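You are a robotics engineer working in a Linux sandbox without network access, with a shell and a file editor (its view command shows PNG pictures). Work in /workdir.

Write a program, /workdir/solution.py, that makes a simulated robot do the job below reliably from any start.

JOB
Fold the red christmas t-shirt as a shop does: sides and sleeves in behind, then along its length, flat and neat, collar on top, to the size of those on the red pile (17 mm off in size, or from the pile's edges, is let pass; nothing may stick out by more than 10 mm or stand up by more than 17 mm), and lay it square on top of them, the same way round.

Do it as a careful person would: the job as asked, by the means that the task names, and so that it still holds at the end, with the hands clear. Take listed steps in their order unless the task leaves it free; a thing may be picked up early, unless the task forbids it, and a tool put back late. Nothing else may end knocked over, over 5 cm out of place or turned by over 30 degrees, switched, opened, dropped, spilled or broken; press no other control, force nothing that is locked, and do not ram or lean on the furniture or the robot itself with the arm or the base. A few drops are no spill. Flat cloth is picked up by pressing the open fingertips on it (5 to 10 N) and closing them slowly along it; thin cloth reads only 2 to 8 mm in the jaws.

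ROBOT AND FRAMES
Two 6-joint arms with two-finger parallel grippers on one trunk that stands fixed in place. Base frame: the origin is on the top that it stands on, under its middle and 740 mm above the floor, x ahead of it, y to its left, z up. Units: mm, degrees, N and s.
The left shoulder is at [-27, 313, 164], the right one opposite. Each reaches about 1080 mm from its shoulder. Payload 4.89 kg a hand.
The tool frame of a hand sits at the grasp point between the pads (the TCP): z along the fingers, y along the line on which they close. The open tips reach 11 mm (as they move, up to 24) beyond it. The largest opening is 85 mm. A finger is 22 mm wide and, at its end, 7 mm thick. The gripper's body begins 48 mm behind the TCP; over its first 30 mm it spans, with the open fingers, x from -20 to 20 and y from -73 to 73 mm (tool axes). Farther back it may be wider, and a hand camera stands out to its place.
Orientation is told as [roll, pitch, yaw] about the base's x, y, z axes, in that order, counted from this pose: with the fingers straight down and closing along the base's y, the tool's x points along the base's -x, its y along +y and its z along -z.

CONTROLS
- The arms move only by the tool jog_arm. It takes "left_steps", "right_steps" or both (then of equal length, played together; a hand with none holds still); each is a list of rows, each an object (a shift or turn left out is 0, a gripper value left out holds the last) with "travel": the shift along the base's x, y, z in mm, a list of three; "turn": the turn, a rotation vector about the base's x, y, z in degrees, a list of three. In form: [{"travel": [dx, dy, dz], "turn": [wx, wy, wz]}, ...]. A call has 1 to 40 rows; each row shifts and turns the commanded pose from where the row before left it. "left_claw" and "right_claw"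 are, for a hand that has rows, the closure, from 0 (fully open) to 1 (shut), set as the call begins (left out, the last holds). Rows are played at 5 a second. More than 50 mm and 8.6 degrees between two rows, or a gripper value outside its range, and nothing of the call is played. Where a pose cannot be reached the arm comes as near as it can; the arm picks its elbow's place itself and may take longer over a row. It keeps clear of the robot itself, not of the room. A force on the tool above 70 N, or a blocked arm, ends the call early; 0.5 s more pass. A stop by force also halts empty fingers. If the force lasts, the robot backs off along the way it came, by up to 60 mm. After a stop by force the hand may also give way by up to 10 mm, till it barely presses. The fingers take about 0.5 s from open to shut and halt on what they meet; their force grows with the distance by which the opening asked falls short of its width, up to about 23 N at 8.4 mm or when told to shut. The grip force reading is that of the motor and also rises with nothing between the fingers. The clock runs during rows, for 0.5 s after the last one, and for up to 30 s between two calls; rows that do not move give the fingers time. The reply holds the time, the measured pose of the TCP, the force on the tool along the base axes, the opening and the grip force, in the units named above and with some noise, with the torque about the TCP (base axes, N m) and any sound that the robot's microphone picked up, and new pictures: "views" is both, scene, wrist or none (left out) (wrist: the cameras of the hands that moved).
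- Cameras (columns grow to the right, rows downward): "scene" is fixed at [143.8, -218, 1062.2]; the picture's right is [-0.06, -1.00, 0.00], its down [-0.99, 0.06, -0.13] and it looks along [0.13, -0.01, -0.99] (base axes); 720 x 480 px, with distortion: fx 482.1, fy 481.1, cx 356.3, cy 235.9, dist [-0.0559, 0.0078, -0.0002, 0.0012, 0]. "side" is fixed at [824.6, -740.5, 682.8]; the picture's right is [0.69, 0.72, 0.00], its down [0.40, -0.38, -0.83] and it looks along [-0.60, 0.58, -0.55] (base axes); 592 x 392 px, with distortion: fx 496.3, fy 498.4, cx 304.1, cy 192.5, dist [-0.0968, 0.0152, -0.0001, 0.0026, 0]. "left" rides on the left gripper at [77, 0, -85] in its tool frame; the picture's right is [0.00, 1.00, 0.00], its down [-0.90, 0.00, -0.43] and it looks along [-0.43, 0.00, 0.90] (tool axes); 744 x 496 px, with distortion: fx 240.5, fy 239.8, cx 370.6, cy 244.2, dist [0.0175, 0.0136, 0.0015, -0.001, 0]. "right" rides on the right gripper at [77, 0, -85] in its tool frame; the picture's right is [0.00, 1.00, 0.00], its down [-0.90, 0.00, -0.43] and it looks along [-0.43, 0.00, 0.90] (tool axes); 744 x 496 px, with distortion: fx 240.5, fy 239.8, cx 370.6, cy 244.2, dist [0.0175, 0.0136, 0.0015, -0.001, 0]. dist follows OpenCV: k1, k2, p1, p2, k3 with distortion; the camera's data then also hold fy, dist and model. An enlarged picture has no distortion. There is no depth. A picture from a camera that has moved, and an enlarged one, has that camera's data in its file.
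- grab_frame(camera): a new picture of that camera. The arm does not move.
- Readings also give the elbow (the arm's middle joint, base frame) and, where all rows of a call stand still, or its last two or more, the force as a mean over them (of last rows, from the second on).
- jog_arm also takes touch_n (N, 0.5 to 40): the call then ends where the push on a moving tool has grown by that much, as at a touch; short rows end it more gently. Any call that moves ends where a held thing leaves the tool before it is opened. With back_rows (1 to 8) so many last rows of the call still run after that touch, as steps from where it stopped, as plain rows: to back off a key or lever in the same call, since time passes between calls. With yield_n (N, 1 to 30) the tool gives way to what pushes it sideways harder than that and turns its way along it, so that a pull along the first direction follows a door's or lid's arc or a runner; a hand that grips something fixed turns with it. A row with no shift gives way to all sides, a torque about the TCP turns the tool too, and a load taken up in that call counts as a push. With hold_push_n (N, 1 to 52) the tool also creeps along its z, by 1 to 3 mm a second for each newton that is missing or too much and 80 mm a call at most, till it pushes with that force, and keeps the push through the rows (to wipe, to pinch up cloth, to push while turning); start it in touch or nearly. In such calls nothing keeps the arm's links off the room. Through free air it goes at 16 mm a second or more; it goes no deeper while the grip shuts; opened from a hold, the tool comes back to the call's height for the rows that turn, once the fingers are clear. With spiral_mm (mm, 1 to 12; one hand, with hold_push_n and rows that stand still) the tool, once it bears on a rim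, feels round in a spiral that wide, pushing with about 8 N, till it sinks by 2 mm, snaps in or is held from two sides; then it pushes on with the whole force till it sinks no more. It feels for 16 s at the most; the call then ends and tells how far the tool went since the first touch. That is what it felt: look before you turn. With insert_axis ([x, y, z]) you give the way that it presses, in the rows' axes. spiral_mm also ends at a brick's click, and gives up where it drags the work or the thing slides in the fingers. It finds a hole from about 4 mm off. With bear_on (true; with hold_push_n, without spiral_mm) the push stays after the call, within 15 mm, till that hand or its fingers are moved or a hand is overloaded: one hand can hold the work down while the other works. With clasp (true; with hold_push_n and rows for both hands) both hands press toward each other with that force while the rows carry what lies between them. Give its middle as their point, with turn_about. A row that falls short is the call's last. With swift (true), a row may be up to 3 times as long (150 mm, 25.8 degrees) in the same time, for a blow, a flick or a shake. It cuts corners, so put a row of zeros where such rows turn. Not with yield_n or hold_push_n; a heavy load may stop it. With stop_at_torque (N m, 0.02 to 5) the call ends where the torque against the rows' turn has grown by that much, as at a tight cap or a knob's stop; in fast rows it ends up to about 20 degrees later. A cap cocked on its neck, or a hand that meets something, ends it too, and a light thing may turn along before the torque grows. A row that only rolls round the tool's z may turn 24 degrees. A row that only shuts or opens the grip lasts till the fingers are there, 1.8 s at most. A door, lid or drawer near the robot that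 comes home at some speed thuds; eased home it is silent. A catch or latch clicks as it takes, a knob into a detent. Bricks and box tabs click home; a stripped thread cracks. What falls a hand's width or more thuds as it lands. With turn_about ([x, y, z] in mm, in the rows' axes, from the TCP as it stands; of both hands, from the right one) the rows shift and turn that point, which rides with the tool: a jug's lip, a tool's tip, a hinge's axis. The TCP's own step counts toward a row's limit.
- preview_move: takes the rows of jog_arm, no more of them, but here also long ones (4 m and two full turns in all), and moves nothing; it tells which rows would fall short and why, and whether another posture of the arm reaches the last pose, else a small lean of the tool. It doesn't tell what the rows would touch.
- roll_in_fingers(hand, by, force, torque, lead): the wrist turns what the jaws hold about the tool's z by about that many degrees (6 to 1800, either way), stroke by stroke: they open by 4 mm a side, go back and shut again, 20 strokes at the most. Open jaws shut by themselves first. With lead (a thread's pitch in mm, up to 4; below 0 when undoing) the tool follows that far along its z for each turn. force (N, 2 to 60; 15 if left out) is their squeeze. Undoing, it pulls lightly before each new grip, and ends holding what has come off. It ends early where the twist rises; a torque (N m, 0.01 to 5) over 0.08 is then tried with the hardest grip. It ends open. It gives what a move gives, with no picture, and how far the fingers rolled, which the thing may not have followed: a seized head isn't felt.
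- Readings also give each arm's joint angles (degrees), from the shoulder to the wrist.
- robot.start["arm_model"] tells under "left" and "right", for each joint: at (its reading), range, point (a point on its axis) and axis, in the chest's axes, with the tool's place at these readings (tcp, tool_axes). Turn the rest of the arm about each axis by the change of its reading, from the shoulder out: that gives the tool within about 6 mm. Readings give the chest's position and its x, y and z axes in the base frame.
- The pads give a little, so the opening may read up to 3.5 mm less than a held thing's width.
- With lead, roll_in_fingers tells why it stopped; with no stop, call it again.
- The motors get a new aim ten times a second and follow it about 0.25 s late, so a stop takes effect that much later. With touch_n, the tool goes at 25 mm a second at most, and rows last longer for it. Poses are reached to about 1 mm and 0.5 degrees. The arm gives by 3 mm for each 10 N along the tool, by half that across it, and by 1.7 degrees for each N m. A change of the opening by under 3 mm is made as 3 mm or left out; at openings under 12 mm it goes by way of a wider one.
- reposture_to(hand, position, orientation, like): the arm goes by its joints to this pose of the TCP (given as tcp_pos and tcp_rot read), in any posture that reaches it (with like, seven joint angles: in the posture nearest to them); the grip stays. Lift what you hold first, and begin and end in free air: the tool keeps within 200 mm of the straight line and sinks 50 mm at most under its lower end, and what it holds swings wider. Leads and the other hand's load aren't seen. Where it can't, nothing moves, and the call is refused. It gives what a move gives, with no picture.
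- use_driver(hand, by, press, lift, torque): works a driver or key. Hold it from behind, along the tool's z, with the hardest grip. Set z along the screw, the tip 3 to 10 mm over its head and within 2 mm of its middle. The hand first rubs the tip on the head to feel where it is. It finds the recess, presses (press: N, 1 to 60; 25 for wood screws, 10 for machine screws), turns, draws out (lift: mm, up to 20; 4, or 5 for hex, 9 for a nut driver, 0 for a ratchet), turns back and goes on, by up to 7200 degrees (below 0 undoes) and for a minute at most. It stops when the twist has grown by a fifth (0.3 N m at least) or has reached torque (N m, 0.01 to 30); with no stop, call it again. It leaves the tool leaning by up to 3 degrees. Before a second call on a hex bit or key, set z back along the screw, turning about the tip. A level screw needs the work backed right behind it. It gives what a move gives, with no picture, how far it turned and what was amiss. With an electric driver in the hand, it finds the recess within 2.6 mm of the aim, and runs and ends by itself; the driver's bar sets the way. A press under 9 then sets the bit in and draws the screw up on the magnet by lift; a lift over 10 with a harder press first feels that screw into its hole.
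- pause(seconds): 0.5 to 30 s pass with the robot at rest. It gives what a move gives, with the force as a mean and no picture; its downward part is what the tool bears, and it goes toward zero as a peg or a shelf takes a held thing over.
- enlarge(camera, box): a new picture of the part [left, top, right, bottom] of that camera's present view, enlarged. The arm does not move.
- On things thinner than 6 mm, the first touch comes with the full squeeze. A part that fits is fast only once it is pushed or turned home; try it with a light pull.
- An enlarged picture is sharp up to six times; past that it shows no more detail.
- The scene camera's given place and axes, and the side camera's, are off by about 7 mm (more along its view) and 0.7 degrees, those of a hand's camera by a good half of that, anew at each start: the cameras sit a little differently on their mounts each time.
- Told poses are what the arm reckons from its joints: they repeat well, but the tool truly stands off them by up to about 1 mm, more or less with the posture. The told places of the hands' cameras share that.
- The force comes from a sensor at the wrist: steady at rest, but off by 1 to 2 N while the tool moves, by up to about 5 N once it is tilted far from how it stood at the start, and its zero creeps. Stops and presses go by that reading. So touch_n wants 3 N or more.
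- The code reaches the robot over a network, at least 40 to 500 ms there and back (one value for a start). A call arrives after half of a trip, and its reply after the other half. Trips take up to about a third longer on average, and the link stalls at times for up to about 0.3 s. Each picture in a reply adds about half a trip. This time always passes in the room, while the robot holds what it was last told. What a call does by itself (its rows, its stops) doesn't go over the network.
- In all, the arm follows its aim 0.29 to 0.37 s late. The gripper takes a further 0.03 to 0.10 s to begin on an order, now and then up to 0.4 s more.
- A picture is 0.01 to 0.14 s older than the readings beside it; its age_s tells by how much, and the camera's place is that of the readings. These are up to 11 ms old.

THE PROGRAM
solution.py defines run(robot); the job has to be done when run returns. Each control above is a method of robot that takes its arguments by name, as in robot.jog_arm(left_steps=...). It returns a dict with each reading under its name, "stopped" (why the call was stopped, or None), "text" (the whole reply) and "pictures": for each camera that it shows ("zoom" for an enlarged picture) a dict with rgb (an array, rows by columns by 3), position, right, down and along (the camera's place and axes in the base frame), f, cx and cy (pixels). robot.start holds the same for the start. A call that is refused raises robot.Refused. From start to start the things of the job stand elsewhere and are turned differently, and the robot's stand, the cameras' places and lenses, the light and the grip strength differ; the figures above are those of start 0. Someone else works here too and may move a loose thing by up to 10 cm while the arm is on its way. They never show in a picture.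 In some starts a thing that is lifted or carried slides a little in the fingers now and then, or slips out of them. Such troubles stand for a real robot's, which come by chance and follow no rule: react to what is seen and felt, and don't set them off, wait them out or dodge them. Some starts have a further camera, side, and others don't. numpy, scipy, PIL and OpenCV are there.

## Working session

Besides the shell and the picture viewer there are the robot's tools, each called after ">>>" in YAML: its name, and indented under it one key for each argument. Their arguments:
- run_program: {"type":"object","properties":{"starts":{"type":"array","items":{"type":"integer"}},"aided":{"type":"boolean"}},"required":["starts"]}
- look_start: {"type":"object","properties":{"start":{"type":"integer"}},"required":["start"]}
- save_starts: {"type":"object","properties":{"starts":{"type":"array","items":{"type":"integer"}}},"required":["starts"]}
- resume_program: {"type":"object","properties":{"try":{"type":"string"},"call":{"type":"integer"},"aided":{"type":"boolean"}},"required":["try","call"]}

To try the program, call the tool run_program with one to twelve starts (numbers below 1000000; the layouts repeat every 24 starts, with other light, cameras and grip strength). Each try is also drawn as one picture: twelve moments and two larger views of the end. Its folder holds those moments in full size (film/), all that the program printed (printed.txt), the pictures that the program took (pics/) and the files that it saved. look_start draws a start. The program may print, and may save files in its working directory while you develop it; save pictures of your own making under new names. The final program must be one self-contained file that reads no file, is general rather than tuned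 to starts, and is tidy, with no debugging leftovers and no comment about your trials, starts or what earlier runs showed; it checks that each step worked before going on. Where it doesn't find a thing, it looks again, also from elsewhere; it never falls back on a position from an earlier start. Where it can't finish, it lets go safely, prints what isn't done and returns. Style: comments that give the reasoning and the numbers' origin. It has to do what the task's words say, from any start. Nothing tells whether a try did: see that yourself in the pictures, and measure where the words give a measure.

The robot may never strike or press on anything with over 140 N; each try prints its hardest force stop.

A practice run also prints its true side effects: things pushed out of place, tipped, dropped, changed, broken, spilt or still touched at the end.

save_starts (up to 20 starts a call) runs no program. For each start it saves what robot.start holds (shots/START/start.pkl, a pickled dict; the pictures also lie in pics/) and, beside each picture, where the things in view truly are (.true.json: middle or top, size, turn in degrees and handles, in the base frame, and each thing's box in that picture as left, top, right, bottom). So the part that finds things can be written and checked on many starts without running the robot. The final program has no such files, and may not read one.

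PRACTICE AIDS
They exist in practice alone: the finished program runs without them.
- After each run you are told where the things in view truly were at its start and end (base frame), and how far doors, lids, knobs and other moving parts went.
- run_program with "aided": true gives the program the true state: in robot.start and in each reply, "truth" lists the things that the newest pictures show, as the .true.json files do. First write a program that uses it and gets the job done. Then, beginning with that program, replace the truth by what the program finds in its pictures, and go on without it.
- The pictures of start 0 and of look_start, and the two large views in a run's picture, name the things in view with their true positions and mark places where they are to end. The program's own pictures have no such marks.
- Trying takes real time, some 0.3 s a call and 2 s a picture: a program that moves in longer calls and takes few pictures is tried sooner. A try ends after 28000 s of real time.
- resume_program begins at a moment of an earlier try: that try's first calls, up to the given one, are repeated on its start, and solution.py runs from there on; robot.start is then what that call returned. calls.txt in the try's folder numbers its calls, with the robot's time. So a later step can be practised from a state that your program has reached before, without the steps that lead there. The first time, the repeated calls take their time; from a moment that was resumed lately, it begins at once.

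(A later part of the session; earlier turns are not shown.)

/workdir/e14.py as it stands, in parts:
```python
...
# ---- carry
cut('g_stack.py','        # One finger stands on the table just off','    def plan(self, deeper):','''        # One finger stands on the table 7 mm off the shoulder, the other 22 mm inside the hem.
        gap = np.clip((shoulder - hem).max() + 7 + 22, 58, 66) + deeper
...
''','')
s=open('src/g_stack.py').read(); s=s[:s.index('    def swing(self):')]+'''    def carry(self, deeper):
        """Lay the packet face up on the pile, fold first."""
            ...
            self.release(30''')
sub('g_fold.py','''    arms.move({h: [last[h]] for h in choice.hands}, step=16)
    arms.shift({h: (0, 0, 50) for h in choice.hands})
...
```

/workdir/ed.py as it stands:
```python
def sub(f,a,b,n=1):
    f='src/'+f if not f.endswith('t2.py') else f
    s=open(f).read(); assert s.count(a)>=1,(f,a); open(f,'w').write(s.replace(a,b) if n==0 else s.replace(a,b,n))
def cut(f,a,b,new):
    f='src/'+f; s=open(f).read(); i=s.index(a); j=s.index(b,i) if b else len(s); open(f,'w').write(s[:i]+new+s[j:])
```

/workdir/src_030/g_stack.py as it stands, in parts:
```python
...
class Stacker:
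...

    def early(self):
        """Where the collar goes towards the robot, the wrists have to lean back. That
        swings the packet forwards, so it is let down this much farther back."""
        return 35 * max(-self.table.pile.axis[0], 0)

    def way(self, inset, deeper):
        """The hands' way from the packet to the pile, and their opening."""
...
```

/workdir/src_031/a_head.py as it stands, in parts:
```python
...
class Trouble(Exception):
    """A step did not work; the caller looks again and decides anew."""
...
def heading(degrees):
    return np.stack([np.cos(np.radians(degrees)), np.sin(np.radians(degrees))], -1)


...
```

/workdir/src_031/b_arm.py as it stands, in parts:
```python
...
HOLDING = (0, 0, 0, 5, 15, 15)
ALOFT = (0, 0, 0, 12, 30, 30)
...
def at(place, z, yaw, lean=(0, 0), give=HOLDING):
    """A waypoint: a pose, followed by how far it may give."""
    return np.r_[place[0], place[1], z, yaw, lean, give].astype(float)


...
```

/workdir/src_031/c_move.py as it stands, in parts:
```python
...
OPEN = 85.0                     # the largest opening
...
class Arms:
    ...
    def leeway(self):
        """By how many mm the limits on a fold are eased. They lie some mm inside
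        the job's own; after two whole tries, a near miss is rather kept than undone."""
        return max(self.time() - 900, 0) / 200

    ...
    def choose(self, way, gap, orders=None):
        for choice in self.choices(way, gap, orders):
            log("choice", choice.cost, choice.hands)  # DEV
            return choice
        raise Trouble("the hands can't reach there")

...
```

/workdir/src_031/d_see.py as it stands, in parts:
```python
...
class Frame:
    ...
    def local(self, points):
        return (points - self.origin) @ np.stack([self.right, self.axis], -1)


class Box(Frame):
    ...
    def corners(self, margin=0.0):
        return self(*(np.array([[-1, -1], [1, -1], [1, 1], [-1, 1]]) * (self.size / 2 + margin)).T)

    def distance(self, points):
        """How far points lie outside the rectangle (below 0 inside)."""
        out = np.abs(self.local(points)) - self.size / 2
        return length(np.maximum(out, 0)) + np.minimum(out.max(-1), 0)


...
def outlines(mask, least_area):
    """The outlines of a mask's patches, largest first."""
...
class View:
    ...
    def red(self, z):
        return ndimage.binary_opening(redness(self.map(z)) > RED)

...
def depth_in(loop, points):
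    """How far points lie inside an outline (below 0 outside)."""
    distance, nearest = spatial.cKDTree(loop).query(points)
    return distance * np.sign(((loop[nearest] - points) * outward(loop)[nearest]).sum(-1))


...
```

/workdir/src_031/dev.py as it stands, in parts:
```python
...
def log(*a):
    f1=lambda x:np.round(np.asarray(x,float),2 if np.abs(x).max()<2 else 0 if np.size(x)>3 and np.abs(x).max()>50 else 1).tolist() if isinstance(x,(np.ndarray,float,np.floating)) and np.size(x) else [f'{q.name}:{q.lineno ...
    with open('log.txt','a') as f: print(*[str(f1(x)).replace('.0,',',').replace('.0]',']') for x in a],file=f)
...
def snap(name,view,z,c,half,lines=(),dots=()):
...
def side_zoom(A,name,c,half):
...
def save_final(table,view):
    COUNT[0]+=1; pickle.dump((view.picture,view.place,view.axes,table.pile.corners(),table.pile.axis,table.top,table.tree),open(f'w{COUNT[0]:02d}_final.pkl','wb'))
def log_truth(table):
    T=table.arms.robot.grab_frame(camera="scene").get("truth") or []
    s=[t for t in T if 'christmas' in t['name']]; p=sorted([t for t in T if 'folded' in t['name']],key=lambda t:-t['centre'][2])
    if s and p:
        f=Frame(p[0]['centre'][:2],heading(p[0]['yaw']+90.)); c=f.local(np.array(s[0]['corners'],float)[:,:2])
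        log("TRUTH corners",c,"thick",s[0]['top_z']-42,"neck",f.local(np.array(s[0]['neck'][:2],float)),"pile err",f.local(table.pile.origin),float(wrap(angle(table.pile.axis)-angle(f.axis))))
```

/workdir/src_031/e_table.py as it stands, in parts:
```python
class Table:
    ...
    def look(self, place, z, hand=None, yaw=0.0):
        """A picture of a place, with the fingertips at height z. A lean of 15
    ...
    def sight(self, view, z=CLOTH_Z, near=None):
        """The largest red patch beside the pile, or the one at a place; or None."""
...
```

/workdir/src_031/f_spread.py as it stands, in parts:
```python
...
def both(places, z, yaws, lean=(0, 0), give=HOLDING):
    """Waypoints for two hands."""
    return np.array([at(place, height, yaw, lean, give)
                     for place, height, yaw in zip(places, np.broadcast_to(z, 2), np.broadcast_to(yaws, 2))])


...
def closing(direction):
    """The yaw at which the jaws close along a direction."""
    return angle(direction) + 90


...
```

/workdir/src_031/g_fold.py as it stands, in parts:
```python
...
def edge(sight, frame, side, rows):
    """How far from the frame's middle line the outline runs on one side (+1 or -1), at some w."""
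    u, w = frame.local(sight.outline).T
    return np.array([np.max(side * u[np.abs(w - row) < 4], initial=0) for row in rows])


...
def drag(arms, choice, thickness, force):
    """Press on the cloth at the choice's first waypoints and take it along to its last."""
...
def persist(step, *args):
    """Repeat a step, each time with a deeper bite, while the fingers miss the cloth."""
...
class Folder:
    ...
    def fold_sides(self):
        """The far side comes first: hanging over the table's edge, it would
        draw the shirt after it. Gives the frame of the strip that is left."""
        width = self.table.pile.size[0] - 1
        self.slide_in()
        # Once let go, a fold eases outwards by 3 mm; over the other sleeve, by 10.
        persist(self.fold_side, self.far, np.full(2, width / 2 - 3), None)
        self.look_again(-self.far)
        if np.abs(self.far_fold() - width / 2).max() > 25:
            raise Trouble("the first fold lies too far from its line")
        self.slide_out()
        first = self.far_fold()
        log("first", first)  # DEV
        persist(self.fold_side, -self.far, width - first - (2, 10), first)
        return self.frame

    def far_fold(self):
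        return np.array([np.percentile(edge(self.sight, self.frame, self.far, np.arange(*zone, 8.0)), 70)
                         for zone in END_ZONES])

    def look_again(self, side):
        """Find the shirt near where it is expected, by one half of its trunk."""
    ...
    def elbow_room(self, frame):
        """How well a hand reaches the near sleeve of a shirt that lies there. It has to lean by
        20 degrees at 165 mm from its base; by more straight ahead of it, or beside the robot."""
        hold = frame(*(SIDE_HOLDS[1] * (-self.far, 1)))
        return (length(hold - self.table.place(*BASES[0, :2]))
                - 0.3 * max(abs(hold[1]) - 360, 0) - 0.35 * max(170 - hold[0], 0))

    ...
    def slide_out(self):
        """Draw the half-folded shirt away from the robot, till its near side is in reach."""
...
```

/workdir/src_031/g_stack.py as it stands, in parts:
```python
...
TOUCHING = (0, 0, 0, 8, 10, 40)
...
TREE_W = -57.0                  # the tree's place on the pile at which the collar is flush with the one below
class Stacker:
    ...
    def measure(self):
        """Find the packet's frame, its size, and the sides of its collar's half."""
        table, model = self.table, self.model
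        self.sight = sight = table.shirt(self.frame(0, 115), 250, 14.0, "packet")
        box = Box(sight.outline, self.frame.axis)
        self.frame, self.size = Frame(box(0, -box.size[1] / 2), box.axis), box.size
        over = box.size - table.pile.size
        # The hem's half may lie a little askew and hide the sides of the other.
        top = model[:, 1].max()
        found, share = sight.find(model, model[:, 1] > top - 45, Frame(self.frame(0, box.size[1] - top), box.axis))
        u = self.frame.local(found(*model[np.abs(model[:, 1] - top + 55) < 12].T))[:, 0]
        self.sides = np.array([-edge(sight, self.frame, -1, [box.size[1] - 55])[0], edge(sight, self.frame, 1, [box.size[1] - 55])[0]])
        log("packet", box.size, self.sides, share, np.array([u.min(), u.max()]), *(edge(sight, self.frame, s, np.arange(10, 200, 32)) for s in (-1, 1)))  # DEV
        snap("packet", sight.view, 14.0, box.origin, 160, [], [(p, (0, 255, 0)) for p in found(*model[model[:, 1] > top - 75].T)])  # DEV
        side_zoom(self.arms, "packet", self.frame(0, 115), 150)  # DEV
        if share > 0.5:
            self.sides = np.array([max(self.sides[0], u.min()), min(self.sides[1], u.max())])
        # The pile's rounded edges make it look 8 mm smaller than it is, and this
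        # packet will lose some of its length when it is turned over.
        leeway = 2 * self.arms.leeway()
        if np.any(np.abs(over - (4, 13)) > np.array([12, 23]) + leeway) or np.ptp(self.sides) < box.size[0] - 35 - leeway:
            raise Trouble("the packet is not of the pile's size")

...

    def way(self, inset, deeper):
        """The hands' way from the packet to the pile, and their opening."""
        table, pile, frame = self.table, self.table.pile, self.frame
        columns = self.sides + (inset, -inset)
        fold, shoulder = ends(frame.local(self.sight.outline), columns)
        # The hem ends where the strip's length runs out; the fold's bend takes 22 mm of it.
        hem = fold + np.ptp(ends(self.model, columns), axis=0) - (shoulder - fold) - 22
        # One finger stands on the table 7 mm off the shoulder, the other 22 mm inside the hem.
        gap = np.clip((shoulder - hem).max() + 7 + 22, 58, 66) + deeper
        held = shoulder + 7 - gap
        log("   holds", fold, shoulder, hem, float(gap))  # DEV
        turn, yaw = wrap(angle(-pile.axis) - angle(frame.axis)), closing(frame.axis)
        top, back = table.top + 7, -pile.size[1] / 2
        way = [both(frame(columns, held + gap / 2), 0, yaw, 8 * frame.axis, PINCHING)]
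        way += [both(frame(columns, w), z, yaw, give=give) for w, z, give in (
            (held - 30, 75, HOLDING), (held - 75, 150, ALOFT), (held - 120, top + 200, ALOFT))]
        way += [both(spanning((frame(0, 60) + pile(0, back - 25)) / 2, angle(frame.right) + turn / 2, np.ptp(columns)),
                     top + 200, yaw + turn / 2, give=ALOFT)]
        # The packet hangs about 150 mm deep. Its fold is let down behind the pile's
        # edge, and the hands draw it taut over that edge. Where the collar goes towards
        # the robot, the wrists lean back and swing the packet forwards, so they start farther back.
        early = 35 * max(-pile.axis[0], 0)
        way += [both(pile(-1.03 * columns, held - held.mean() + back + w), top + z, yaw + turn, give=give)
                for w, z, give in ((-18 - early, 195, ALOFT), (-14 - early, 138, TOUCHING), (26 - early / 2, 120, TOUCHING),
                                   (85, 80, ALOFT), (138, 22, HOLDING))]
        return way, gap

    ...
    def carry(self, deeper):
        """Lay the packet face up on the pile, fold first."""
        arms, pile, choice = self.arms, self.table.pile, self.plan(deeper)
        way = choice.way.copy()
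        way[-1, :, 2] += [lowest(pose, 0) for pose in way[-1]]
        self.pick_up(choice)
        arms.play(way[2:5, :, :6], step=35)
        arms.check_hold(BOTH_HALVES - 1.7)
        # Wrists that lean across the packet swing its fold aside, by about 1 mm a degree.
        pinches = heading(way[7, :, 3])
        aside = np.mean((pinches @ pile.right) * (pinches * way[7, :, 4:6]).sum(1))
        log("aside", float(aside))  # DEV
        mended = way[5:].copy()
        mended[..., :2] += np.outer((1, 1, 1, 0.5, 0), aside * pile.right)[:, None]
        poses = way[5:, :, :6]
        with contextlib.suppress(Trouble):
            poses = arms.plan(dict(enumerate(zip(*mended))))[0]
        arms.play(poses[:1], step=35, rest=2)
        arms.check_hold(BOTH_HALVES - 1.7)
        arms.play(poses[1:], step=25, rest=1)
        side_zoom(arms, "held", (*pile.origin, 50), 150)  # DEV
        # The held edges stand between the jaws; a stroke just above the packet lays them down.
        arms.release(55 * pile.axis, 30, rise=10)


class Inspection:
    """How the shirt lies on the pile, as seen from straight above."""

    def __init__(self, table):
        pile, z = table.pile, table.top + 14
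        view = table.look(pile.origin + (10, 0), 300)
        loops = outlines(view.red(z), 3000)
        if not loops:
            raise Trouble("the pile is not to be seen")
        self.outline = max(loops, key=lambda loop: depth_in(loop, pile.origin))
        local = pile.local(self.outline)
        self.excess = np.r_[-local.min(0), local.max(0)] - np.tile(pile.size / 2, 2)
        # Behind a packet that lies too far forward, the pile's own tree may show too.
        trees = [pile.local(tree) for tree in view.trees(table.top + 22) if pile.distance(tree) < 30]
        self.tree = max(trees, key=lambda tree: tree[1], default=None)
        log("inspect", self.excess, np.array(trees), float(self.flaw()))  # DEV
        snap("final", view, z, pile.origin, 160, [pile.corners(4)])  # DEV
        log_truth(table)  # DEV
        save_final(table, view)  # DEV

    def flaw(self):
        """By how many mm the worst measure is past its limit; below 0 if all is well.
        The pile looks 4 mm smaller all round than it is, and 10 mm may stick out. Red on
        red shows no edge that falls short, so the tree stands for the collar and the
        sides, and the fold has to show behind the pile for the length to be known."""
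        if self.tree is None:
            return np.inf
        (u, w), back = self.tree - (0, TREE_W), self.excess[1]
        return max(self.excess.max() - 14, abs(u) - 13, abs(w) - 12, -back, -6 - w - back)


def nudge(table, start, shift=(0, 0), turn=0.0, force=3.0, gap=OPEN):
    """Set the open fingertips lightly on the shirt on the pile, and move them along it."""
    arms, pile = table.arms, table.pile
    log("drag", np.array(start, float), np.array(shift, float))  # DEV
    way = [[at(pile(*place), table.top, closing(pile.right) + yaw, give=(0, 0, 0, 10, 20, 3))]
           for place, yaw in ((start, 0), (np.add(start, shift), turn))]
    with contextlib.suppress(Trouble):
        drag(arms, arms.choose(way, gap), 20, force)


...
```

```bash
cd /workdir && cat src/e_table.py src/f_spread.py
```

```text
class Table:
    """The table's far end, the pile and the shirt, as the hand cameras show them."""

    def __init__(self, arms):
        self.arms, self.mounts = arms, np.zeros((2, 6))
        self.fence(520.0)           # room for a first look; the far side may be a wall
        views = [self.look(np.array([260.0, 110 * s]), 380, hand, 90 * s) for hand, s in ((0, 1), (1, -1))]
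        self.find_end(views)
        self.top = 40.0             # a first guess at the pile's height
        self.search_pile(views)
        self.calibrate()
        self.measure_pile()

    def fence(self, wall):
        # A wall behind the robot is out of the cameras' sight; it can be no
        # nearer than the pole of the scene camera, which leans back to x = -205.
        self.wall = wall
        self.arms.walls = [(np.array([1.0, 0, 0]), wall - 8), (np.array([-1.0, 0, 0]), 205.0)]

    def look(self, place, z, hand=None, yaw=0.0):
        """A picture of a place, with the fingertips at height z. A lean of 15
        degrees and this lead put the place in the middle of what the fingers
        leave free."""
        arms = self.arms
        if hand is None:
            hand = 1 - arms.holding[0] if arms.holding else int(place[1] < 0)
        tips = np.minimum(place + heading(yaw) * (63 + 0.14 * z), (self.wall - 130, np.inf))
        goals = {hand: at(tips, z, yaw, 15 * heading(yaw), VIEWING)}
        if 1 - hand not in arms.holding:
            goals[1 - hand] = parked(1 - hand, np.clip(arms.poses[1 - hand, 3], -100, 100))
        arms.gaps[hand] = OPEN
        arms.play(arms.way_to({h: [goal] for h, goal in goals.items()}), rest=1)
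        arms.read_back()
        return self.view(hand)

    def view(self, hand):
        """A picture from where that hand is now; with no hand, the scene camera's."""
        arms, camera = self.arms, "scene" if hand is None else HANDS[hand]
        picture = arms.robot.grab_frame(camera=camera)["pictures"][camera]
        balls = np.concatenate([arm_shape(h, arms.poses[h], arms.gaps[h])[0] for h in (0, 1)] + [STAND_BALLS])
        # The radii hold a safety margin of about a fifth that hides nothing.
        return View(picture, np.zeros(6) if hand is None else self.mounts[hand], balls, 0.8 * np.r_[BALL_RADIUS, BALL_RADIUS, STAND_RADIUS])

    def find_end(self, views):
        """The table ends where the colour steps most along x: at the dark foot
        of a wall, or at an edge beyond which the bluish floor shows."""
        part = (MAP[:, 0, 0] > 330)[:, None], np.abs(MAP[0, :, 1]) < 330
        part = np.ix_(np.flatnonzero(part[0]), np.flatnonzero(part[1])[::6])
        places, steps = MAP[part], []
        for view in views:
            rgb = view.map(0)[part]
            bare = view.shows(places.reshape(-1, 2), 0).reshape(places.shape[:2])
            bare = ndimage.binary_erosion(bare & (redness(rgb) < RED) & (rgb.min(-1) > 40), np.ones((9, 1)))
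            step = ndimage.gaussian_filter1d(np.log(rgb + 5), 2, axis=0, order=1)
            steps.append(np.ma.masked_array(step, np.dstack([~bare] * 3)))
        steps = np.ma.concatenate(steps, 1)
        profile = np.ma.median(steps, axis=1).filled(0) * (steps.count(1) > 10)
        k = np.argmax(length(profile))
        red, _, blue = profile[max(k - 10, 0):k + 10].sum(0)
        self.end = places[k, 0, 0]
        # Blue gains about 18 % on red over an edge, and nothing on a wall.
        self.fence(2000.0 if blue - red > 0.08 else self.end - 8)
        # Up to here a hand can pinch: on the table, and with room for its knuckles.
        self.reach = min(self.end - 20, self.wall - 70)
        log("end", self.end, float(blue - red))  # DEV

    def search_pile(self, views):
        """Find the pile in these pictures, or else in pictures from elsewhere."""
        places = [np.array([x, y]) for x in (180.0, 380.0) for y in (250.0, -250.0)]
        while True:
            found = [f for f in (find_pile(view, self.top) for view in views) if f and f[0] > 0.55]
            if found:
                _, self.tree, self.pile = max(found, key=lambda f: f[0])
                return
            if not places:
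                raise Trouble("the pile is not to be seen")
            views = [self.look(places.pop(0), 380)]

    def calibrate(self):
        """Both cameras look at the pile's tree from several sides. That gives
        the errors of their mounts, and the pile's height."""
        # Near the robot, the tree is hidden from some sides by an arm's shoulder.
        sights, inwards = [], -np.sign(self.tree[1])
        stations = ((90, 320, 0, 80), (0, 220, -60, 180), (0, 220, -60, -20), (-90, 320, 0, 80),
                    (0, 300, -120, 80), (45, 260, -40, 120), (-45, 260, -40, 120), (0, 380, -100, 0))
        for hand in (0, 1):
            count = len(sights)
            for yaw, z, ahead, aside in stations:
                place = np.array([max(self.tree[0], 220) + ahead, self.tree[1] + inwards * aside])
                with contextlib.suppress(Trouble):
                    view = self.look(place, z, hand, yaw * (1, -1)[hand])
                    sights += [(hand, view.picture, np.array(view.pixels(tree, self.top)))
                               for tree in view.trees(self.top) if length(tree - self.tree) < 30
                               and view.shows(tree + 32 * heading(np.arange(0.0, 360, 45)), self.top).all()]
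                if len(sights) >= count + 4:
                    break

        def misfit(x):
            # The mounts err by about 4 mm and 0.4 degrees; a tree is found to 0.5 px.
            mounts = x[3:].reshape(2, 6)
            errors = [(View(picture, mounts[hand]).pixels(x[:2], x[2]) - pixel) / 0.5 for hand, picture, pixel in sights]
            return np.concatenate(errors + [(x[:3] - start[:3]) / (30, 30, 10), (mounts / [3, 3, 3, 0.3, 0.3, 0.3]).ravel()])

        start = np.r_[self.tree, self.top, np.zeros(12)]
        best = optimize.least_squares(misfit, start, loss="soft_l1", f_scale=2).x
        self.tree, self.top, self.mounts = best[:2], best[2], best[3:].reshape(2, 6)
        log("calib", len(sights), best, misfit(best)[:2 * len(sights)] / 2)  # DEV

    def measure_pile(self):
        """The pile's top, from straight above, where its sides don't show."""
        for _ in range(3):
            view = self.look(self.pile.origin + (10, 0), 300)
            found = find_pile(view, self.top)
            if not found or found[0] < 0.55:
                self.search_pile([])
                continue
            moved = length(found[2].origin - self.pile.origin)
            _, self.tree, self.pile = found
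            patch = outlines(view.red(self.top) & filled(self.pile.corners(14)), 0)[0]
            if moved < 40 and view.shows(patch, self.top).mean() > 0.9:
                self.pile = Box(patch, self.pile.axis)
                # The tree is on the top shirt's middle line; a lower one may show beside it.
                aside = self.pile.local(self.tree)[0]
                self.pile.origin, self.pile.size[0] = self.pile(aside, 0), self.pile.size[0] - abs(aside)
                break
        self.arms.pile = self.pile
        # The shirt is folded on the other side of the table, beyond `border`.
        self.side = -np.sign(self.pile.origin[1])
        self.border = (self.side * self.pile.corners()[:, 1]).max()
        log("pile", self.pile.origin, float(angle(self.pile.axis)) - 90, self.pile.size, self.top, self.tree, self.pile.local(self.tree))  # DEV
        snap("pile", view, self.top, self.pile.origin, 160, [self.pile.corners()])  # DEV

    def place(self, x, out):
        """The place at x, `out` mm to the working side."""
        return np.array([x, self.side * out], float)

    def can_pinch(self, places):
        """Whether open fingers (22 mm either way) stay on the table and off the pile."""
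        return np.all((self.pile.distance(places) > 32) & (places[..., 0] < self.end - 14))

    def resting_place(self):
        """Where the shirt is put down after trouble."""
        return self.place(min(320, self.end - 130), self.border + 230)

    def sight(self, view, z=CLOTH_Z, near=None):
        """The largest red patch beside the pile, or the one at a place; or None."""
        corners = self.pile.corners(8)
        corners = np.r_[view.onto(corners, self.top, z), view.onto(self.pile.corners(14), 0, z)]
        pile = filled(cv2.convexHull(np.float32(corners))[:, 0])
        red = view.red(z)
        loops = outlines(red & ~pile, 3000)
        if not loops:
            return None
        outline = loops[0] if near is None else max(loops, key=lambda loop: depth_in(loop, near))
        beside = outline + 7 * outward(outline)
        column, row = np.clip(cells(beside), 0, np.array(red.shape[::-1]) - 1).T
        seen = view.shows(beside, z) & ~pile[row, column] & (outline[:, 0] < self.end - 3)
        return Sight(view, red, outline, seen)

    def shirt(self, place, z=380, edge_z=CLOTH_Z, name="shirt"):
        """Look at the shirt; again if it is elsewhere or partly out of sight."""
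        elsewhere = [self.place(x, out) for x, out in ((280, 250), (280, -50), (280, -330), (80, 200))]
        for _ in range(6):
            sight = self.sight(self.look(place, z), edge_z)
            if sight is None:
                if not elsewhere:
                    break
                place, z = elsewhere.pop(0), 380
            elif sight.seen.all() or length(sight.middle - place) < 70:
                sight.name, sight.z = name, edge_z  # DEV
                return sight
            else:
                place = sight.middle
        raise Unseen("the shirt is not to be seen")
# ---------------------------------------------------------------------------
# Spreading the shirt: flat, face down, its hem towards the pile's side
# ---------------------------------------------------------------------------

SIDES = np.array([[-1, 1], [1, 1]])


def both(places, z, yaws, lean=(0, 0), give=HOLDING):
    """Waypoints for two hands."""
    return np.array([at(place, height, yaw, lean, give)
                     for place, height, yaw in zip(places, np.broadcast_to(z, 2), np.broadcast_to(yaws, 2))])


def spanning(middle, direction, span):
    """Two places `span` apart, the second in that direction (degrees) from the first."""
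    return middle + np.outer((-0.5, 0.5), span * heading(direction))


def closing(direction):
    """The yaw at which the jaws close along a direction."""
    return angle(direction) + 90


class Spreader:
    """A heap is opened in steps. Held up by a tip, its lowest point is the far
    end of a diagonal. Laid out by that, it shows a sleeve; laid out by both
    sleeves, its hem; and laid out by the corners of its hem, it lies flat."""

    def __init__(self, table):
        self.table, self.arms = table, table.arms
        self.layout, self.tries = None, 0
        # After a lay towards the robot the cloth is bunched up till x = flat_from,
        # and `span` is how far apart the hands had held it.
        self.flat_from, self.span = -np.inf, 0

    def spread(self, place, chest=None):
        """Gives the sight of the shirt as it lies ready for folding. It lies
        near `place`, or folded on the pile with its chest at `chest`."""
        table, arms, failures, by_hem = self.table, self.arms, 0, 0
        self.layout = self.find_layout()
        for _ in range(25):
            try:
                if chest is not None:
                    top, chest = chest, None
                    place = self.take_from_pile(top)
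                sight = table.shirt(place)
                sight.fit((self.flat_from, table.end), sight.guesses())
                on_table = sight.frame(*PATTERN.T)[:, 0] < table.end - 12
                trunk = on_table & ((PATTERN[:, 1] < 220) | (np.abs(PATTERN[:, 0]) < 105))
                flat = self.flat_from < 0 and sight.agreement(on_table) > 0.55
                log("ready?", sight.agreement(trunk), sight.agreement(on_table), sight.frame.origin, float(angle(sight.frame.axis)), sight.print_shows(sight.frame))  # DEV
                if flat and sight.agreement(trunk) > 0.7 and self.lies_right(sight):
                    return sight
                hem = self.flat_hem(sight) if flat else sight.hem(self.flat_from, self.flat_from > 0 and not arms.holding)
                sleeve, tips = self.other_sleeve(sight), self.tips(sight)
                log("spread", sight.agreement(slice(None)), flat, hem is not None, sleeve is not None, arms.holding)  # DEV
                self.flat_from = -np.inf
                if sleeve and hem is None:
                    place, by_hem = self.lay_by_sleeves(*sleeve), 0
                # Where laying it by the hem leads nowhere, that edge is folded over or is no hem.
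                elif hem is not None and failures < 3 and by_hem < 2 + flat:
                    arms.release(gap=25)
                    place = self.lay_by_hem(sight, hem, flat, 4 * failures)
                    by_hem += 0.4 if sight.agreement(trunk) > 0.75 else 1
                else:
                    arms.release(gap=25)
                    place, by_hem = self.lay_by_tail(tips), 0
                failures = 0
            except Unseen:
                arms.release(gap=25)
                chest = table.pile(0, 50)
            except Trouble as why:
                print("Trying again:", why)
                log("TROUBLE", why, traceback.extract_tb(why.__traceback__)[1:][-4:])  # DEV
                failures, self.flat_from = failures + 1, -np.inf
                place = place if isinstance(why, Missed) else table.resting_place()
                arms.set_down(place)
        raise Trouble("the shirt does not come to lie flat")

    def lies_right(self, sight):
        frame = sight.frame
        return (not sight.print_shows(frame) and frame.axis[1] * self.table.side > 0.9
                and length(frame.origin - self.layout.origin) < 70)

    @staticmethod
    def flat_hem(sight):
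        """The hem's corners; one that hangs over the table's edge is taken from the pattern."""
        tips = [sight.farthest(sight.frame(*unit(local - (0, 200))) - sight.frame.origin, sight.frame(*local), 50)
                for local in SIDES * HEM_CORNER]
        return np.array([tip[0] if tip else sight.frame(*local) for tip, local in zip(tips, SIDES * HEM_CORNER)])

    def other_sleeve(self, sight):
        """The tip of the sleeve that no hand holds, after a lay by a diagonal; or None."""
        if not self.arms.holding:
            return None
        apex = sight.farthest(np.array([1.0, 0]), sight.middle, 400)
        tips = [sight.corner(local) for local in SIDES * SLEEVE_TIP
                if sight.agreement(slice(None)) > 0.2 and sight.frame(*local)[0] > self.flat_from]
        tips = [tip for tip in tips if tip and tip[0][0] > apex[0][0] - 60]
        # No two places but the ends of a diagonal are over 495 mm apart.
        return max(tips, key=lambda tip: tip[0][0]) if tips else apex if self.span > 495 else None

    def tips(self, sight):
        """Tips to hang the shirt from, the most promising first."""
        tips = [tip for tip in sight.tips() if self.table.can_pinch(tip[0] + 12 * tip[1])]
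        if self.flat_from > 0:
            # What hung lowest between the hands is a corner that neither held.
            apex = sight.farthest(np.array([1.0, 0]), sight.middle, 400)
            flat = [sight.corner(local) for local in SIDES * HEM_CORNER if sight.frame(*local)[0] > self.flat_from]
            return [tip for tip in flat + [apex] if tip and self.table.can_pinch(tip[0] + 12 * tip[1])][:1] + tips

        # From the collar both hem corners hang equally low and would be caught
        # together; of a heap's two ends, the blunter is less likely the collar.
        def bluntness(tip):
            return (filled(sight.outline) & (length(MAP - tip[0]) < 45)).sum()

        tips = sorted(tips[:2], key=bluntness, reverse=True) + tips[2:4]
        self.tries += 1     # after a try that led nowhere, another tip comes first
        return [tips[k] for k in np.roll(np.arange(len(tips)), 1 - self.tries)]

    def take_from_pile(self, chest):
        """Open the shirt that lies on the pile. A light, narrow pinch takes only its upper half."""
        pile = self.table.pile
        tips = [(chest + u * pile.right + w * pile.axis, -pile.axis) for u, w in ((-48, 20), (48, 20), (0, -20), (0, -90))]
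        return self.lay_by_tail(tips, self.table.top + 16, 26, 4.0)

    def lay_by_tail(self, tips, surface=0.0, gap=40, force=7.5):
        """Hang the shirt from one tip, trail it over the table, and take its tail too."""
        table, arms = self.table, self.arms
        holder, outwards = int(table.side < 0), table.place(0, 1)
        x, out = min(380, table.end - 100, table.wall - 180), table.border + 120
        for tip, inward in tips:
            with contextlib.suppress(Trouble):
                choice = arms.choose([[at(tip + 12 * inward, surface + z, closing(inward), give=give)]
                                      for z, give in ((0, TIPPING), (130, ALOFT))], gap, [(holder,)])
                log("tip", tip, inward)  # DEV
                arms.pinch(choice, -inward, 2, force)
                break
        else:
            raise Missed("no tip of the shirt can be caught")
        yaw = 90 if arms.poses[holder, 3] > 0 else -90

        def find_tail():
            arms.check_hold()
            sight = table.sight(table.look(table.place(x - 30, out + 40), 280, 1 - holder))
            if sight: snap("tail", sight.view, 3, table.place(x, out + 100), 200)  # DEV
            # Nearer to the holding hand the cloth is in the air.
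            return sight and sight.farthest(-outwards, table.place(x, out + 30), 200)

        # The shirt's longest diagonal is 525 mm; held elsewhere or still folded, it hangs
        # shorter. The tail is dragged a little, so that corners of different reach come apart.
        for share, lift in ((1.0, 130 + 5 * surface), (0.68, 0)):
            arms.move({holder: [arms.here(holder, (0, 0, lift), ALOFT)] + [
                at(table.place(x, out + share * far), share * z, yaw, give=ALOFT)
                for far, z in ((0, 540), (20, 490), (120, 400), (250, 320), (380, 260))]})
            tail = find_tail()
            if tail:
                break
        for bite in (7, 13, 18):
            if not tail or not table.can_pinch(tail[0] + bite * tail[1]):
                raise Trouble("the shirt's tail is not to be seen")
            tip, inward = tail
            log("tail", tip, inward)  # DEV
            with contextlib.suppress(Missed):
                arms.pinch(arms.choose([[at(tip + bite * inward, 0, closing(inward), give=PINCHING)]], 32, [(1 - holder,)]), -inward)
                break
            tail = find_tail()
        else:
            raise Trouble("the shirt's tail can't be caught")
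        # Below a diagonal, the other sleeve hangs 312 mm deep.
        self.span = self.hang([arms.here(h, (0, 0, 100 * (h != holder)), ALOFT) for h in (0, 1)])
        place = self.lay_towards_robot(self.span, 312 if self.span > 470 else 270)
        # That sleeve now lies farthest from the robot, and nearer to the hem's corner
        # than to the first sleeve. The hand on that one keeps its hold for now.
        red = MAP[table.view(None).red(CLOTH_Z)]
        red = red[(np.abs(red[:, 1] - place[1]) < 230) & (red[:, 0] < table.end + 20) & (table.pile.distance(red) > 40)]
        apex = red[red[:, 0] > red[:, 0].max() - 25].mean(0) if len(red) else place
        log("apex", apex, arms.poses[:, :2])  # DEV
        arms.release(gap=25, hands=[int(np.argmin(length(arms.poses[:, :2] - apex)))])
        return place

    def lay_by_sleeves(self, tip, inward):
        """One hand holds a sleeve already; the other takes this tip."""
        table, arms = self.table, self.arms
        for bite in (12, 20, 28):
            grasp = np.minimum(tip + bite * inward, (table.reach, np.inf))
            if not table.can_pinch(grasp):
                continue
            with contextlib.suppress(Missed):
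                arms.pinch(arms.choose([[at(grasp, 0, closing(inward), give=TIPPING)]], 36, [(1 - arms.holding[0],)]), -inward)
                break
        else:
            raise Missed("the sleeve can't be caught")
        span = self.hang([arms.here(h, (*(0.1 * (arms.poses[1 - h, :2] - arms.poses[h, :2])), 150), ALOFT) for h in (0, 1)])
        place = self.lay_towards_robot(span, SLEEVE_TIP[1] + 8)
        arms.release(gap=25)
        return place

    def hang(self, lifted):
        """Lift the shirt between the hands and draw it taut. Gives their distance."""
        table, arms = self.table, self.arms
        middle = table.place(min(400, table.wall - 130), table.border + 215)
        places = spanning(middle, -90, max(length(arms.poses[0, :3] - arms.poses[1, :3]) - 15, 250))
        arms.follow([lifted, both(places, 380, np.floor(arms.poses[:, 3] / 180) * 180 + 90, give=ALOFT)])
        return arms.stretch(540)

    def lay_towards_robot(self, span, depth):
        """Draw the shirt, which hangs `depth` below the hands, over the table
        so that its lower edge lies flat."""
        table, arms = self.table, self.arms
        out, yaws, span = table.border + 215, arms.poses[:, 3], span - 12
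        far, last_span = min(table.end - 48, table.wall - 110, 510), min(span - 50, 300)
        # The outer hand has to keep 205 mm from the base of its arm.
        beside = max(BASES[0, 1] - (out + last_span / 2), 0)
        near = max(BASES[0, 0] + np.sqrt(max(205 ** 2 - beside ** 2, 0)), 185) + 15
        # Trailing cloth sags so that each mm of height costs about 0.68 mm of
        # its length. The hands stop pulling where its edge has come to `far`.
        last_z = np.clip((depth - (far - near)) / 0.68, 45, 260)
        way = [both(spanning(table.place(x, out), -90, apart), z, yaws, give=ALOFT)
               for x, z, apart in ((far + 30, 370, span), (far + 30, 310, span),
                                   ((far + near) / 2, (310 + last_z) / 2, span - 10),
                                   (near, last_z, min(span - 30, 380)), (near - 15, 22, last_span))]
        arms.follow(way)
        self.flat_from = near + 10
        log("laid", float(near), float(far), float(last_z))  # DEV
        return table.place((far + near) / 2 - 30, out)

    def find_layout(self):
        """Where the shirt shall lie: its hem beside the pile, and both the hem's corners in reach."""
        table = self.table
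        x = min(table.end - 178, table.wall - 280, 330)
        # The collar has to touch down at x = 320 or more to pass the nearest arm's base.
        collar = max(min(x + 80, table.reach - 165), x + 45, 320)
        layout = Frame(table.place(x, max(table.border + 32, -110)), table.place(collar - x, 455))
        log("layouts", layout.origin, layout.axis)  # DEV
        return layout

    def lay_by_hem(self, sight, hem, flat, deeper):
        """Hang the shirt from its hem and draw it over the table, face down if that can be told."""
        # A shallow bite keeps the flap that stands up between the jaws short.
        table, arms, gap, bite = self.table, self.arms, 28, 8 + deeper
        frame = sight.frame if flat else Frame(hem.mean(0), across(hem[1] - hem[0]))
        grasps = hem + bite * frame.axis + np.outer((13, -13), frame.right)
        grasps[:, 0] = np.minimum(grasps[:, 0], table.end - 20)
        grasps += np.outer(np.clip(34 - table.pile.distance(grasps), 0, 25), 1.3 * frame.axis)
        if not table.can_pinch(grasps):
            raise Trouble("the hem lies too near the pile")
        held = bite + gap / 2
        middle, direction = grasps.mean(0), angle(grasps[1] - grasps[0])
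        span = min(length(grasps[1] - grasps[0]), 2 * HEM_CORNER[0] - 26)
        goal, axis = self.layout.origin, self.layout.axis
        # The collar touches down 470 mm from the hem's place and is then drawn a little.
        top, yaw = goal + 490 * axis, closing(frame.axis)
        lifted = middle + 100 * frame.axis

        def rising(turn):
            return [both(grasps, 0, yaw, give=PINCHING),
                    both(spanning(middle + 50 * frame.axis, direction, span - 20), 150, yaw, give=ALOFT)] + [
                both(spanning(lifted + t * (top - lifted), direction + share * turn, span - 20), z, yaw + share * turn, give=ALOFT)
                for t, share, z in ((0.1, 0.25, 400), (0.3, 0.6, 450), (0.65, 0.9, 450))]

        def laying(direction, span, yaws):
            # The hem's edge ends `held` beyond the fingertips.
            return [both(spanning(goal + (held + far) * axis, direction, span), z, yaws, -lean * axis, give)
                    for far, z, lean, give in ((465, 440, 25, ALOFT), (465, 395, 25, ALOFT), (340, 340, 25, ALOFT),
                                               (170, 190, 20, ALOFT), (50, 50, 12, ALOFT), (0, 8, 7, HOLDING))]

        # Drawn with its trunk trailing as it now lies, the shirt keeps its upper
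        # face up; after half a turn more it shows the other. Till it lies flat
        # the print may be covered, and a much easier way is then preferred.
        keep = wrap(angle(axis) - angle(frame.axis))
        worth = (1000 if flat else 10) * (1 if sight.print_shows(frame) else -1)
        choices = []
        for turn, bonus in ((keep, -worth), (keep - 180, worth), (keep + 180, worth)):
            # The arm on the working side ends at the nearer corner, or the arms would cross.
            order = (0, 1) if (heading(direction + turn)[0] > 0) == (table.side > 0) else (1, 0)
            try:
                if abs(turn) < (215 if flat else 150):
                    choice = arms.choose(rising(turn) + laying(direction + turn, span, yaw + turn), gap, [order])
                    choices.append((choice.cost - bonus, turn, choice))
            except Trouble:
                continue
        if not choices:
            raise Trouble("the hem is out of reach")
        _, turn, choice = min(choices, key=lambda c: c[0])
        log("hem", float(keep), float(turn), worth, choice.hands, goal, axis)  # DEV

        def spanned(way, span):
            way = way.copy()
            way[..., :2] = way[..., :2].mean(1, keepdims=True) + unit(way[..., :2] - way[:, ::-1, :2]) * span / 2
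            return way

        arms.pinch(choice, -frame.axis)
        arms.follow([*choice.way[1:5], *spanned(choice.way[5:6], span - 20)])
        span = arms.stretch(2 * HEM_CORNER[0]) - 8
        arms.follow(spanned(choice.way[6:], span), step=35)
        arms.release(-(held + 20) * axis, 25)
        return goal + 210 * axis
```

```bash
cd /workdir && python3 - <<'EOF'
from ed import *
sub('g_fold.py','''        # Once let go, a fold eases outwards by 3 mm; over the other sleeve, by 10.
        persist(self.fold_side, self.far, np.full(2, width / 2 - 3), None)
        self.look_again(-self.far)
        if np.abs(self.far_fold() - width / 2).max() > 25:
            raise Trouble("the first fold lies too far from its line")
        self.slide_out()
        first = self.far_fold()
        log("first", first)  # DEV
''','''        # Once let go, a fold eases outwards by 3 mm; more if the shirt is
        # then drawn along by its flap, or if it lies over the other sleeve.
        eases = np.array([7, 9] if self.elbow_room(self.frame) < 174 else [3, 3])
        persist(self.fold_side, self.far, width / 2 - eases, None)
        self.look_again(-self.far)
        self.slide_out()
        first = self.far_fold()
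        log("first", first, eases)  # DEV
        if np.abs(first - width / 2).max() > 23 + 2 * self.arms.leeway():
            raise Trouble("the first fold lies too far from its line")
''')
sub('g_stack.py','np.abs(over - (4, 13)) > np.array([12, 23]) + leeway','np.abs(over - (7, 13)) > np.array([9, 23]) + leeway')
cut('g_stack.py','        # The packet hangs about 150 mm deep.','        return way, gap','''        # The packet hangs about 150 mm deep. Its fold is let down behind the pile's edge, and
        # the hands draw it taut over that edge. A corner that is held farther from the fold goes
        # higher while it hangs and farther once it lies; its jaws take up two thirds of that.
        early, longer = self.early(), (held - held.mean()) / 3
        way += [both(pile(-1.03 * columns, back + w + lying * longer), top + z + (1 - lying) * longer, yaw + turn, give=give)
                for w, z, lying, give in ((-18 - early, 195, 0, ALOFT), (-14 - early, 138, 0, TOUCHING),
                                          (26 - early / 2, 120, 0.3, TOUCHING), (85, 80, 0.7, ALOFT), (138, 22, 1, HOLDING))]
''')
sub('g_stack.py','''    def way(self, inset, deeper):''','''    def early(self):
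        """Where the collar goes towards the robot, the wrists may have to lean back.
        That swings the packet forwards, so the hands start by this much farther back."""
        return 35 * max(-self.table.pile.axis[0], 0)

    def way(self, inset, deeper):''')
cut('g_stack.py','        # Wrists that lean across the packet','        poses = way[5:, :, :6]','''        # Leaning wrists swing the fold by about 0.7 mm a degree. Now that their
        # lean is known, the hands make up for it, as far as there is room behind.
        pinches = heading(way[7, :, 3])
        aside = 0.65 * np.mean((pinches @ pile.right) * (pinches * way[7, :, 4:6]).sum(1))
        ahead = np.clip(self.early() - np.clip(12 - 0.8 * np.mean(way[7, :, 4:6] @ pile.axis), 0, 36), -10, 20)
        log("aside", float(aside), float(ahead))  # DEV
        mended = way[5:].copy()
        mended[..., :2] += (np.outer((1, 1, 1, 0.5, 0), aside * pile.right)
                            + np.outer((1, 1, 0.5, 0, 0), ahead * pile.axis))[:, None]
''')
s=open('src/g_stack.py').read()
s=s[:s.index('class Inspection:')]+'''class Inspection:
    """How the shirt lies on the pile, as seen from straight above."""

    def __init__(self, table):
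        pile, z = table.pile, table.top + 14
        view = table.look(pile.origin + (10, 0), 300)
        loops = outlines(view.red(z), 3000)
        if not loops:
            raise Trouble("the pile is not to be seen")
        self.outline = pile.local(max(loops, key=lambda loop: depth_in(loop, pile.origin)))
        # How far each place of the outline lies beyond the pile's left, back, right and front edge.
        self.beyond = np.c_[-self.outline, self.outline] - np.tile(pile.size / 2, 2)
        self.excess = self.beyond.max(0)
        # Behind a packet that lies too far forward, the pile's own tree may show too.
        trees = [pile.local(tree) for tree in view.trees(table.top + 22) if pile.distance(tree) < 30]
        self.tree = max(trees, key=lambda tree: tree[1], default=None)
        log("inspect", self.excess, np.array(trees), float(self.flaw()), float(self.askew()), np.array(self.bulge()))  # DEV
        snap("final", view, z, pile.origin, 160, [pile.corners(4)])  # DEV
        log_truth(table)  # DEV
        save_final(table, view)  # DEV

    def flaw(self):
        """By how many mm the worst measure is past its limit; below 0 if all is well.
        The pile looks 4 mm smaller all round than it is, and 10 mm may stick out. Red on
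        red shows no edge that falls short. But the packet's width is known, the tree
        stands for the collar, and the fold has to show behind the pile."""
        if self.tree is None:
            return np.inf
        (u, w), back = self.tree - (0, TREE_W), self.excess[1]
        return max(self.excess.max() - 14, abs(u) - 26, -w - 12, -back, -6 - w - back)

    def askew(self):
        """By how much the fold sticks out more on the right than on the left."""
        left, right = (self.beyond[side * self.outline[:, 0] > 45, 1].max(initial=0) for side in (-1, 1))
        return right - left

    def bulge(self):
        """The side (-1 or 1) that sticks out more, the w at which it does, and
        by how much it exceeds the other side there, or else what does no harm."""
        k = 0 if self.excess[0] > self.excess[2] else 2
        w = self.outline[self.beyond[:, k].argmax(), 1]
        return k - 1, w, self.excess[k] - self.beyond[np.abs(self.outline[:, 1] - w) < 50, 2 - k].max(initial=6)


def nudge(table, start, shift=(0, 0), turn=0.0, force=3.0, gap=OPEN):
    """Set the open fingertips lightly on the shirt on the pile, and move them along it."""
    arms, pile = table.arms, table.pile
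    log("drag", np.array(start, float), np.array(shift, float), float(turn))  # DEV
    way = [[at(pile(*place), table.top, closing(pile.right) + yaw, give=(0, 0, 0, 10, 20, 3))]
           for place, yaw in ((start, 0), (np.add(start, shift), turn))]
    with contextlib.suppress(Trouble):
        drag(arms, arms.choose(way, gap), 20, force)


def next_pull(seen, slack):
    """The pull that the shirt on the pile needs most, as nudge takes it; or None
    if it lies within `slack` mm of where it should."""
    if seen.tree is None:
        return None
    w, (_, back, _, front), (side, row, aside) = seen.tree[1] - TREE_W, seen.excess, seen.bulge()
    # The fold rolls along by a third of the upper half's way. It is drawn in as far
    # as the collar has room, but can't be drawn back once it is out of sight.
    ahead = min(-w, 2.5 * back) if w > -12 else -w
    ahead = max(ahead, min(3 * (back - 8), 11 - front, 16 - w))
    # Cloth follows only a pull, so it is taken at the end towards which it has to go.
    # It follows by half of the way or more, so it is brought up in several pulls.
    if ahead > 20 or (ahead > slack >= aside):
        return (np.clip(1.5 * seen.askew(), -25, 25), seen.tree[1] + 105), (0, min(5 + 1.15 * ahead, 45)), 0
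    if aside > slack:
        return ((12 * side, np.clip(row, -72, 55)), (-side * min(8 + 1.6 * aside, 28), 0),
                np.clip(0.3 * seen.askew(), -6, 6))
    if front > max(back + 2, slack + 6):
        return seen.tree - (0, 15), (0, -front), 0
    return None


def square_up(table):
    """Turning the packet over has left its upper half short, the collar curled and
    the fold puffed up. Open fingertips put that right; gives the last Inspection."""
    seen = Inspection(table)
    for pulls, slack in ((6, 4), (3, 6)):
        for _ in range(pulls):
            pull = next_pull(seen, slack)
            if pull is None:
                break
            nudge(table, *pull)
            seen = Inspection(table)
        if seen.tree is None:
            break
        # The collar is patted down, and the fold at its sides and in its middle.
        nudge(table, (0, seen.tree[1] + 148), (0, 4))
        log_truth(table)  # DEV
        nudge(table, (0, -85), force=4.5)
        nudge(table, (0, -82), force=7.0, gap=30)
        seen = Inspection(table)
        if seen.flaw() < 0 or next_pull(seen, 6) is None:
            break
    side_zoom(table.arms, "final", (*table.pile.origin, 50), 150)  # DEV
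    log("RESULT", float(seen.flaw()))  # DEV
    return seen
'''
open('src/g_stack.py','w').write(s)
EOF
grep -n "def save_final" -A10 src/dev.py; grep -n "outline" src/h_job.py; sed -n 1,45p src/dev.py | cut -c1-220; cat src/z_dev.py
```

```text
50:def save_final(table,view):
51-    COUNT[0]+=1; pickle.dump((view.picture,view.place,view.axes,table.pile.corners(),table.pile.axis,table.top,table.tree),open(f'w{COUNT[0]:02d}_final.pkl','wb'))
52-def log_truth(table):
53-    T=table.arms.robot.grab_frame(camera="scene").get("truth") or []
54-    s=[t for t in T if 'christmas' in t['name']]; p=sorted([t for t in T if 'folded' in t['name']],key=lambda t:-t['centre'][2])
55-    if s and p:
56-        f=Frame(p[0]['centre'][:2],heading(p[0]['yaw']+90.)); c=f.local(np.array(s[0]['corners'],float)[:,:2])
57-        log("TRUTH corners",c,"thick",s[0]['top_z']-42,"neck",f.local(np.array(s[0]['neck'][:2],float)),"pile err",f.local(table.pile.origin),float(wrap(angle(table.pile.axis)-angle(f.axis))))
import os, time, traceback, pickle
START=int(os.getcwd().split('start')[-1]) if 'start' in os.getcwd() else 0
LAY=START%24; VAR=START//24
def log(*a):
    f1=lambda x:np.round(np.asarray(x,float),2 if np.abs(x).max()<2 else 0 if np.size(x)>3 and np.abs(x).max()>50 else 1).tolist() if isinstance(x,(np.ndarray,float,np.floating)) and np.size(x) else [f'{q.name}:{q.lineno
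    with open('log.txt','a') as f: print(*[str(f1(x)).replace('.0,',',').replace('.0]',']') for x in a],file=f)
def trace_reply(s):
    l=s.reply; I=lambda v:str([int(round(x)) for x in v]).replace(' ','')
    names=[f.name for f in traceback.extract_stack()[-7:-1] if f.name not in ('play','move','jog','run','job','shift')]
    log('  ','/'.join(names[-2:]),l['time_s'],*[f"| {I(s.poses[k])} F{I(l[h+'_wrist_force'])} {l[h+'_finger_gap']}/{l[h+'_grip_force']:.0f}" for k,h in enumerate(HANDS)])
    ex=[x for x in l['text'].split('\n') if not x.startswith(('left_','right_','chest','time_s','left joints','right joints','stops so','picture')) and 'as much as was asked' not in x]
    if ex and ex!=['']: log('    !',str(ex)[:260])
    if l['time_s']>P['tmax']: raise Done
    global TRUTH
    for t in l.get('truth') or []:
        if 'own_corners' in t and 'christmas' in t['name']: TRUTH=t; log('    T',t.get('own_corners'),t.get('neck'),t.get('lies_open'),t.get('top_z'))
TRUTH={}; COUNT=[0]
def snap(name,view,z,c,half,lines=(),dots=()):
    s=half/200; g=np.stack(np.meshgrid(c[0]+half-s*np.arange(400),c[1]+half-s*np.arange(400),indexing='ij'),-1)
    im=cv2.remap(view.picture['rgb'],*(np.float32(v) for v in view.pixels(g,z)),cv2.INTER_CUBIC)[:,:,::-1].copy()
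    px=lambda p:np.round((np.array(c)+half-p)/s)[...,::-1].astype(np.int32)
    for l in lines: cv2.polylines(im,[px(l)],True,(255,255,0))
    for p,col in dots: cv2.circle(im,tuple(map(int,px(p))),0,col,-1)
    for k,p in enumerate(TRUTH.get('own_corners',[]) if name=='shirt' else []): cv2.circle(im,tuple(map(int,px(np.array(p[:2])))),4,(0,255,255) if k<2 else (255,255,0),-1)
    cv2.putText(im,f"top {TRUTH.get('top_z')}",(300,392),0,.5,(0,255,255),1)
    COUNT[0]+=1; cv2.imwrite(f's{COUNT[0]:02d}_{name}.png',im); log('snap',COUNT[0],name,'top',TRUTH.get('top_z'))
def snap_sight(s):
    o=s.outline; half=max(170,np.ptp(o,axis=0).max()/2+45)
    dots=[(p,(0,255,0) if e<9 else (255,0,0)) for p,e in zip(s.frame(*PATTERN.T),s.off)] if s.frame else []
    snap(s.name,s.view,s.z,(o.min(0)+o.max(0))/2,half,dots=dots+[(p,(0,255,255)) for p in o[~s.seen]])
def side_zoom(A,name,c,half):
    p=SIDE or A.robot.start['pictures'].get('side')
    if p is None: return
    X=np.array([*c,20])[:3]-p['position']; z=X@p['along']
    u=p['cx']+p['f']*(X@p['right'])/z; v=p['cy']+p['f']*(X@p['down'])/z; d=half*p['f']/z; H,W=392,592
    try:
        q=A.robot.enlarge(camera='side',box=[int(max(0,u-d)),int(max(0,v-d*.8)),int(min(W,u+d)),int(min(H,v+d*.8))])
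        COUNT[0]+=1; cv2.imwrite(f's{COUNT[0]:02d}_z{name}.png',q['pictures']['zoom']['rgb'][:,:,::-1])
    except Exception as e: log('zoom',str(e)[:100])
SIDE=None
class Done(BaseException): pass
def save_table(t):
    d={k:v for k,v in t.__dict__.items() if k!='arms'}; d['pile']=(t.pile.corners(),t.pile.axis)
    p=t.arms.robot.start['pictures'].get('side'); d['sidecam']=d.get('sidecam') or (p and {k:v for k,v in p.items() if k!='rgb'})
    pickle.dump(d,open('table.pkl','wb'))
_run=run
def run(robot):
    t0=time.time(); c0=time.process_time()
    try: _run(robot)
    except Done: pass
    except Exception as e: log('EXC',traceback.format_exc()[-900:]); print('EXC',str(e)[:150])
    log('real',time.time()-t0,time.process_time()-c0)
```

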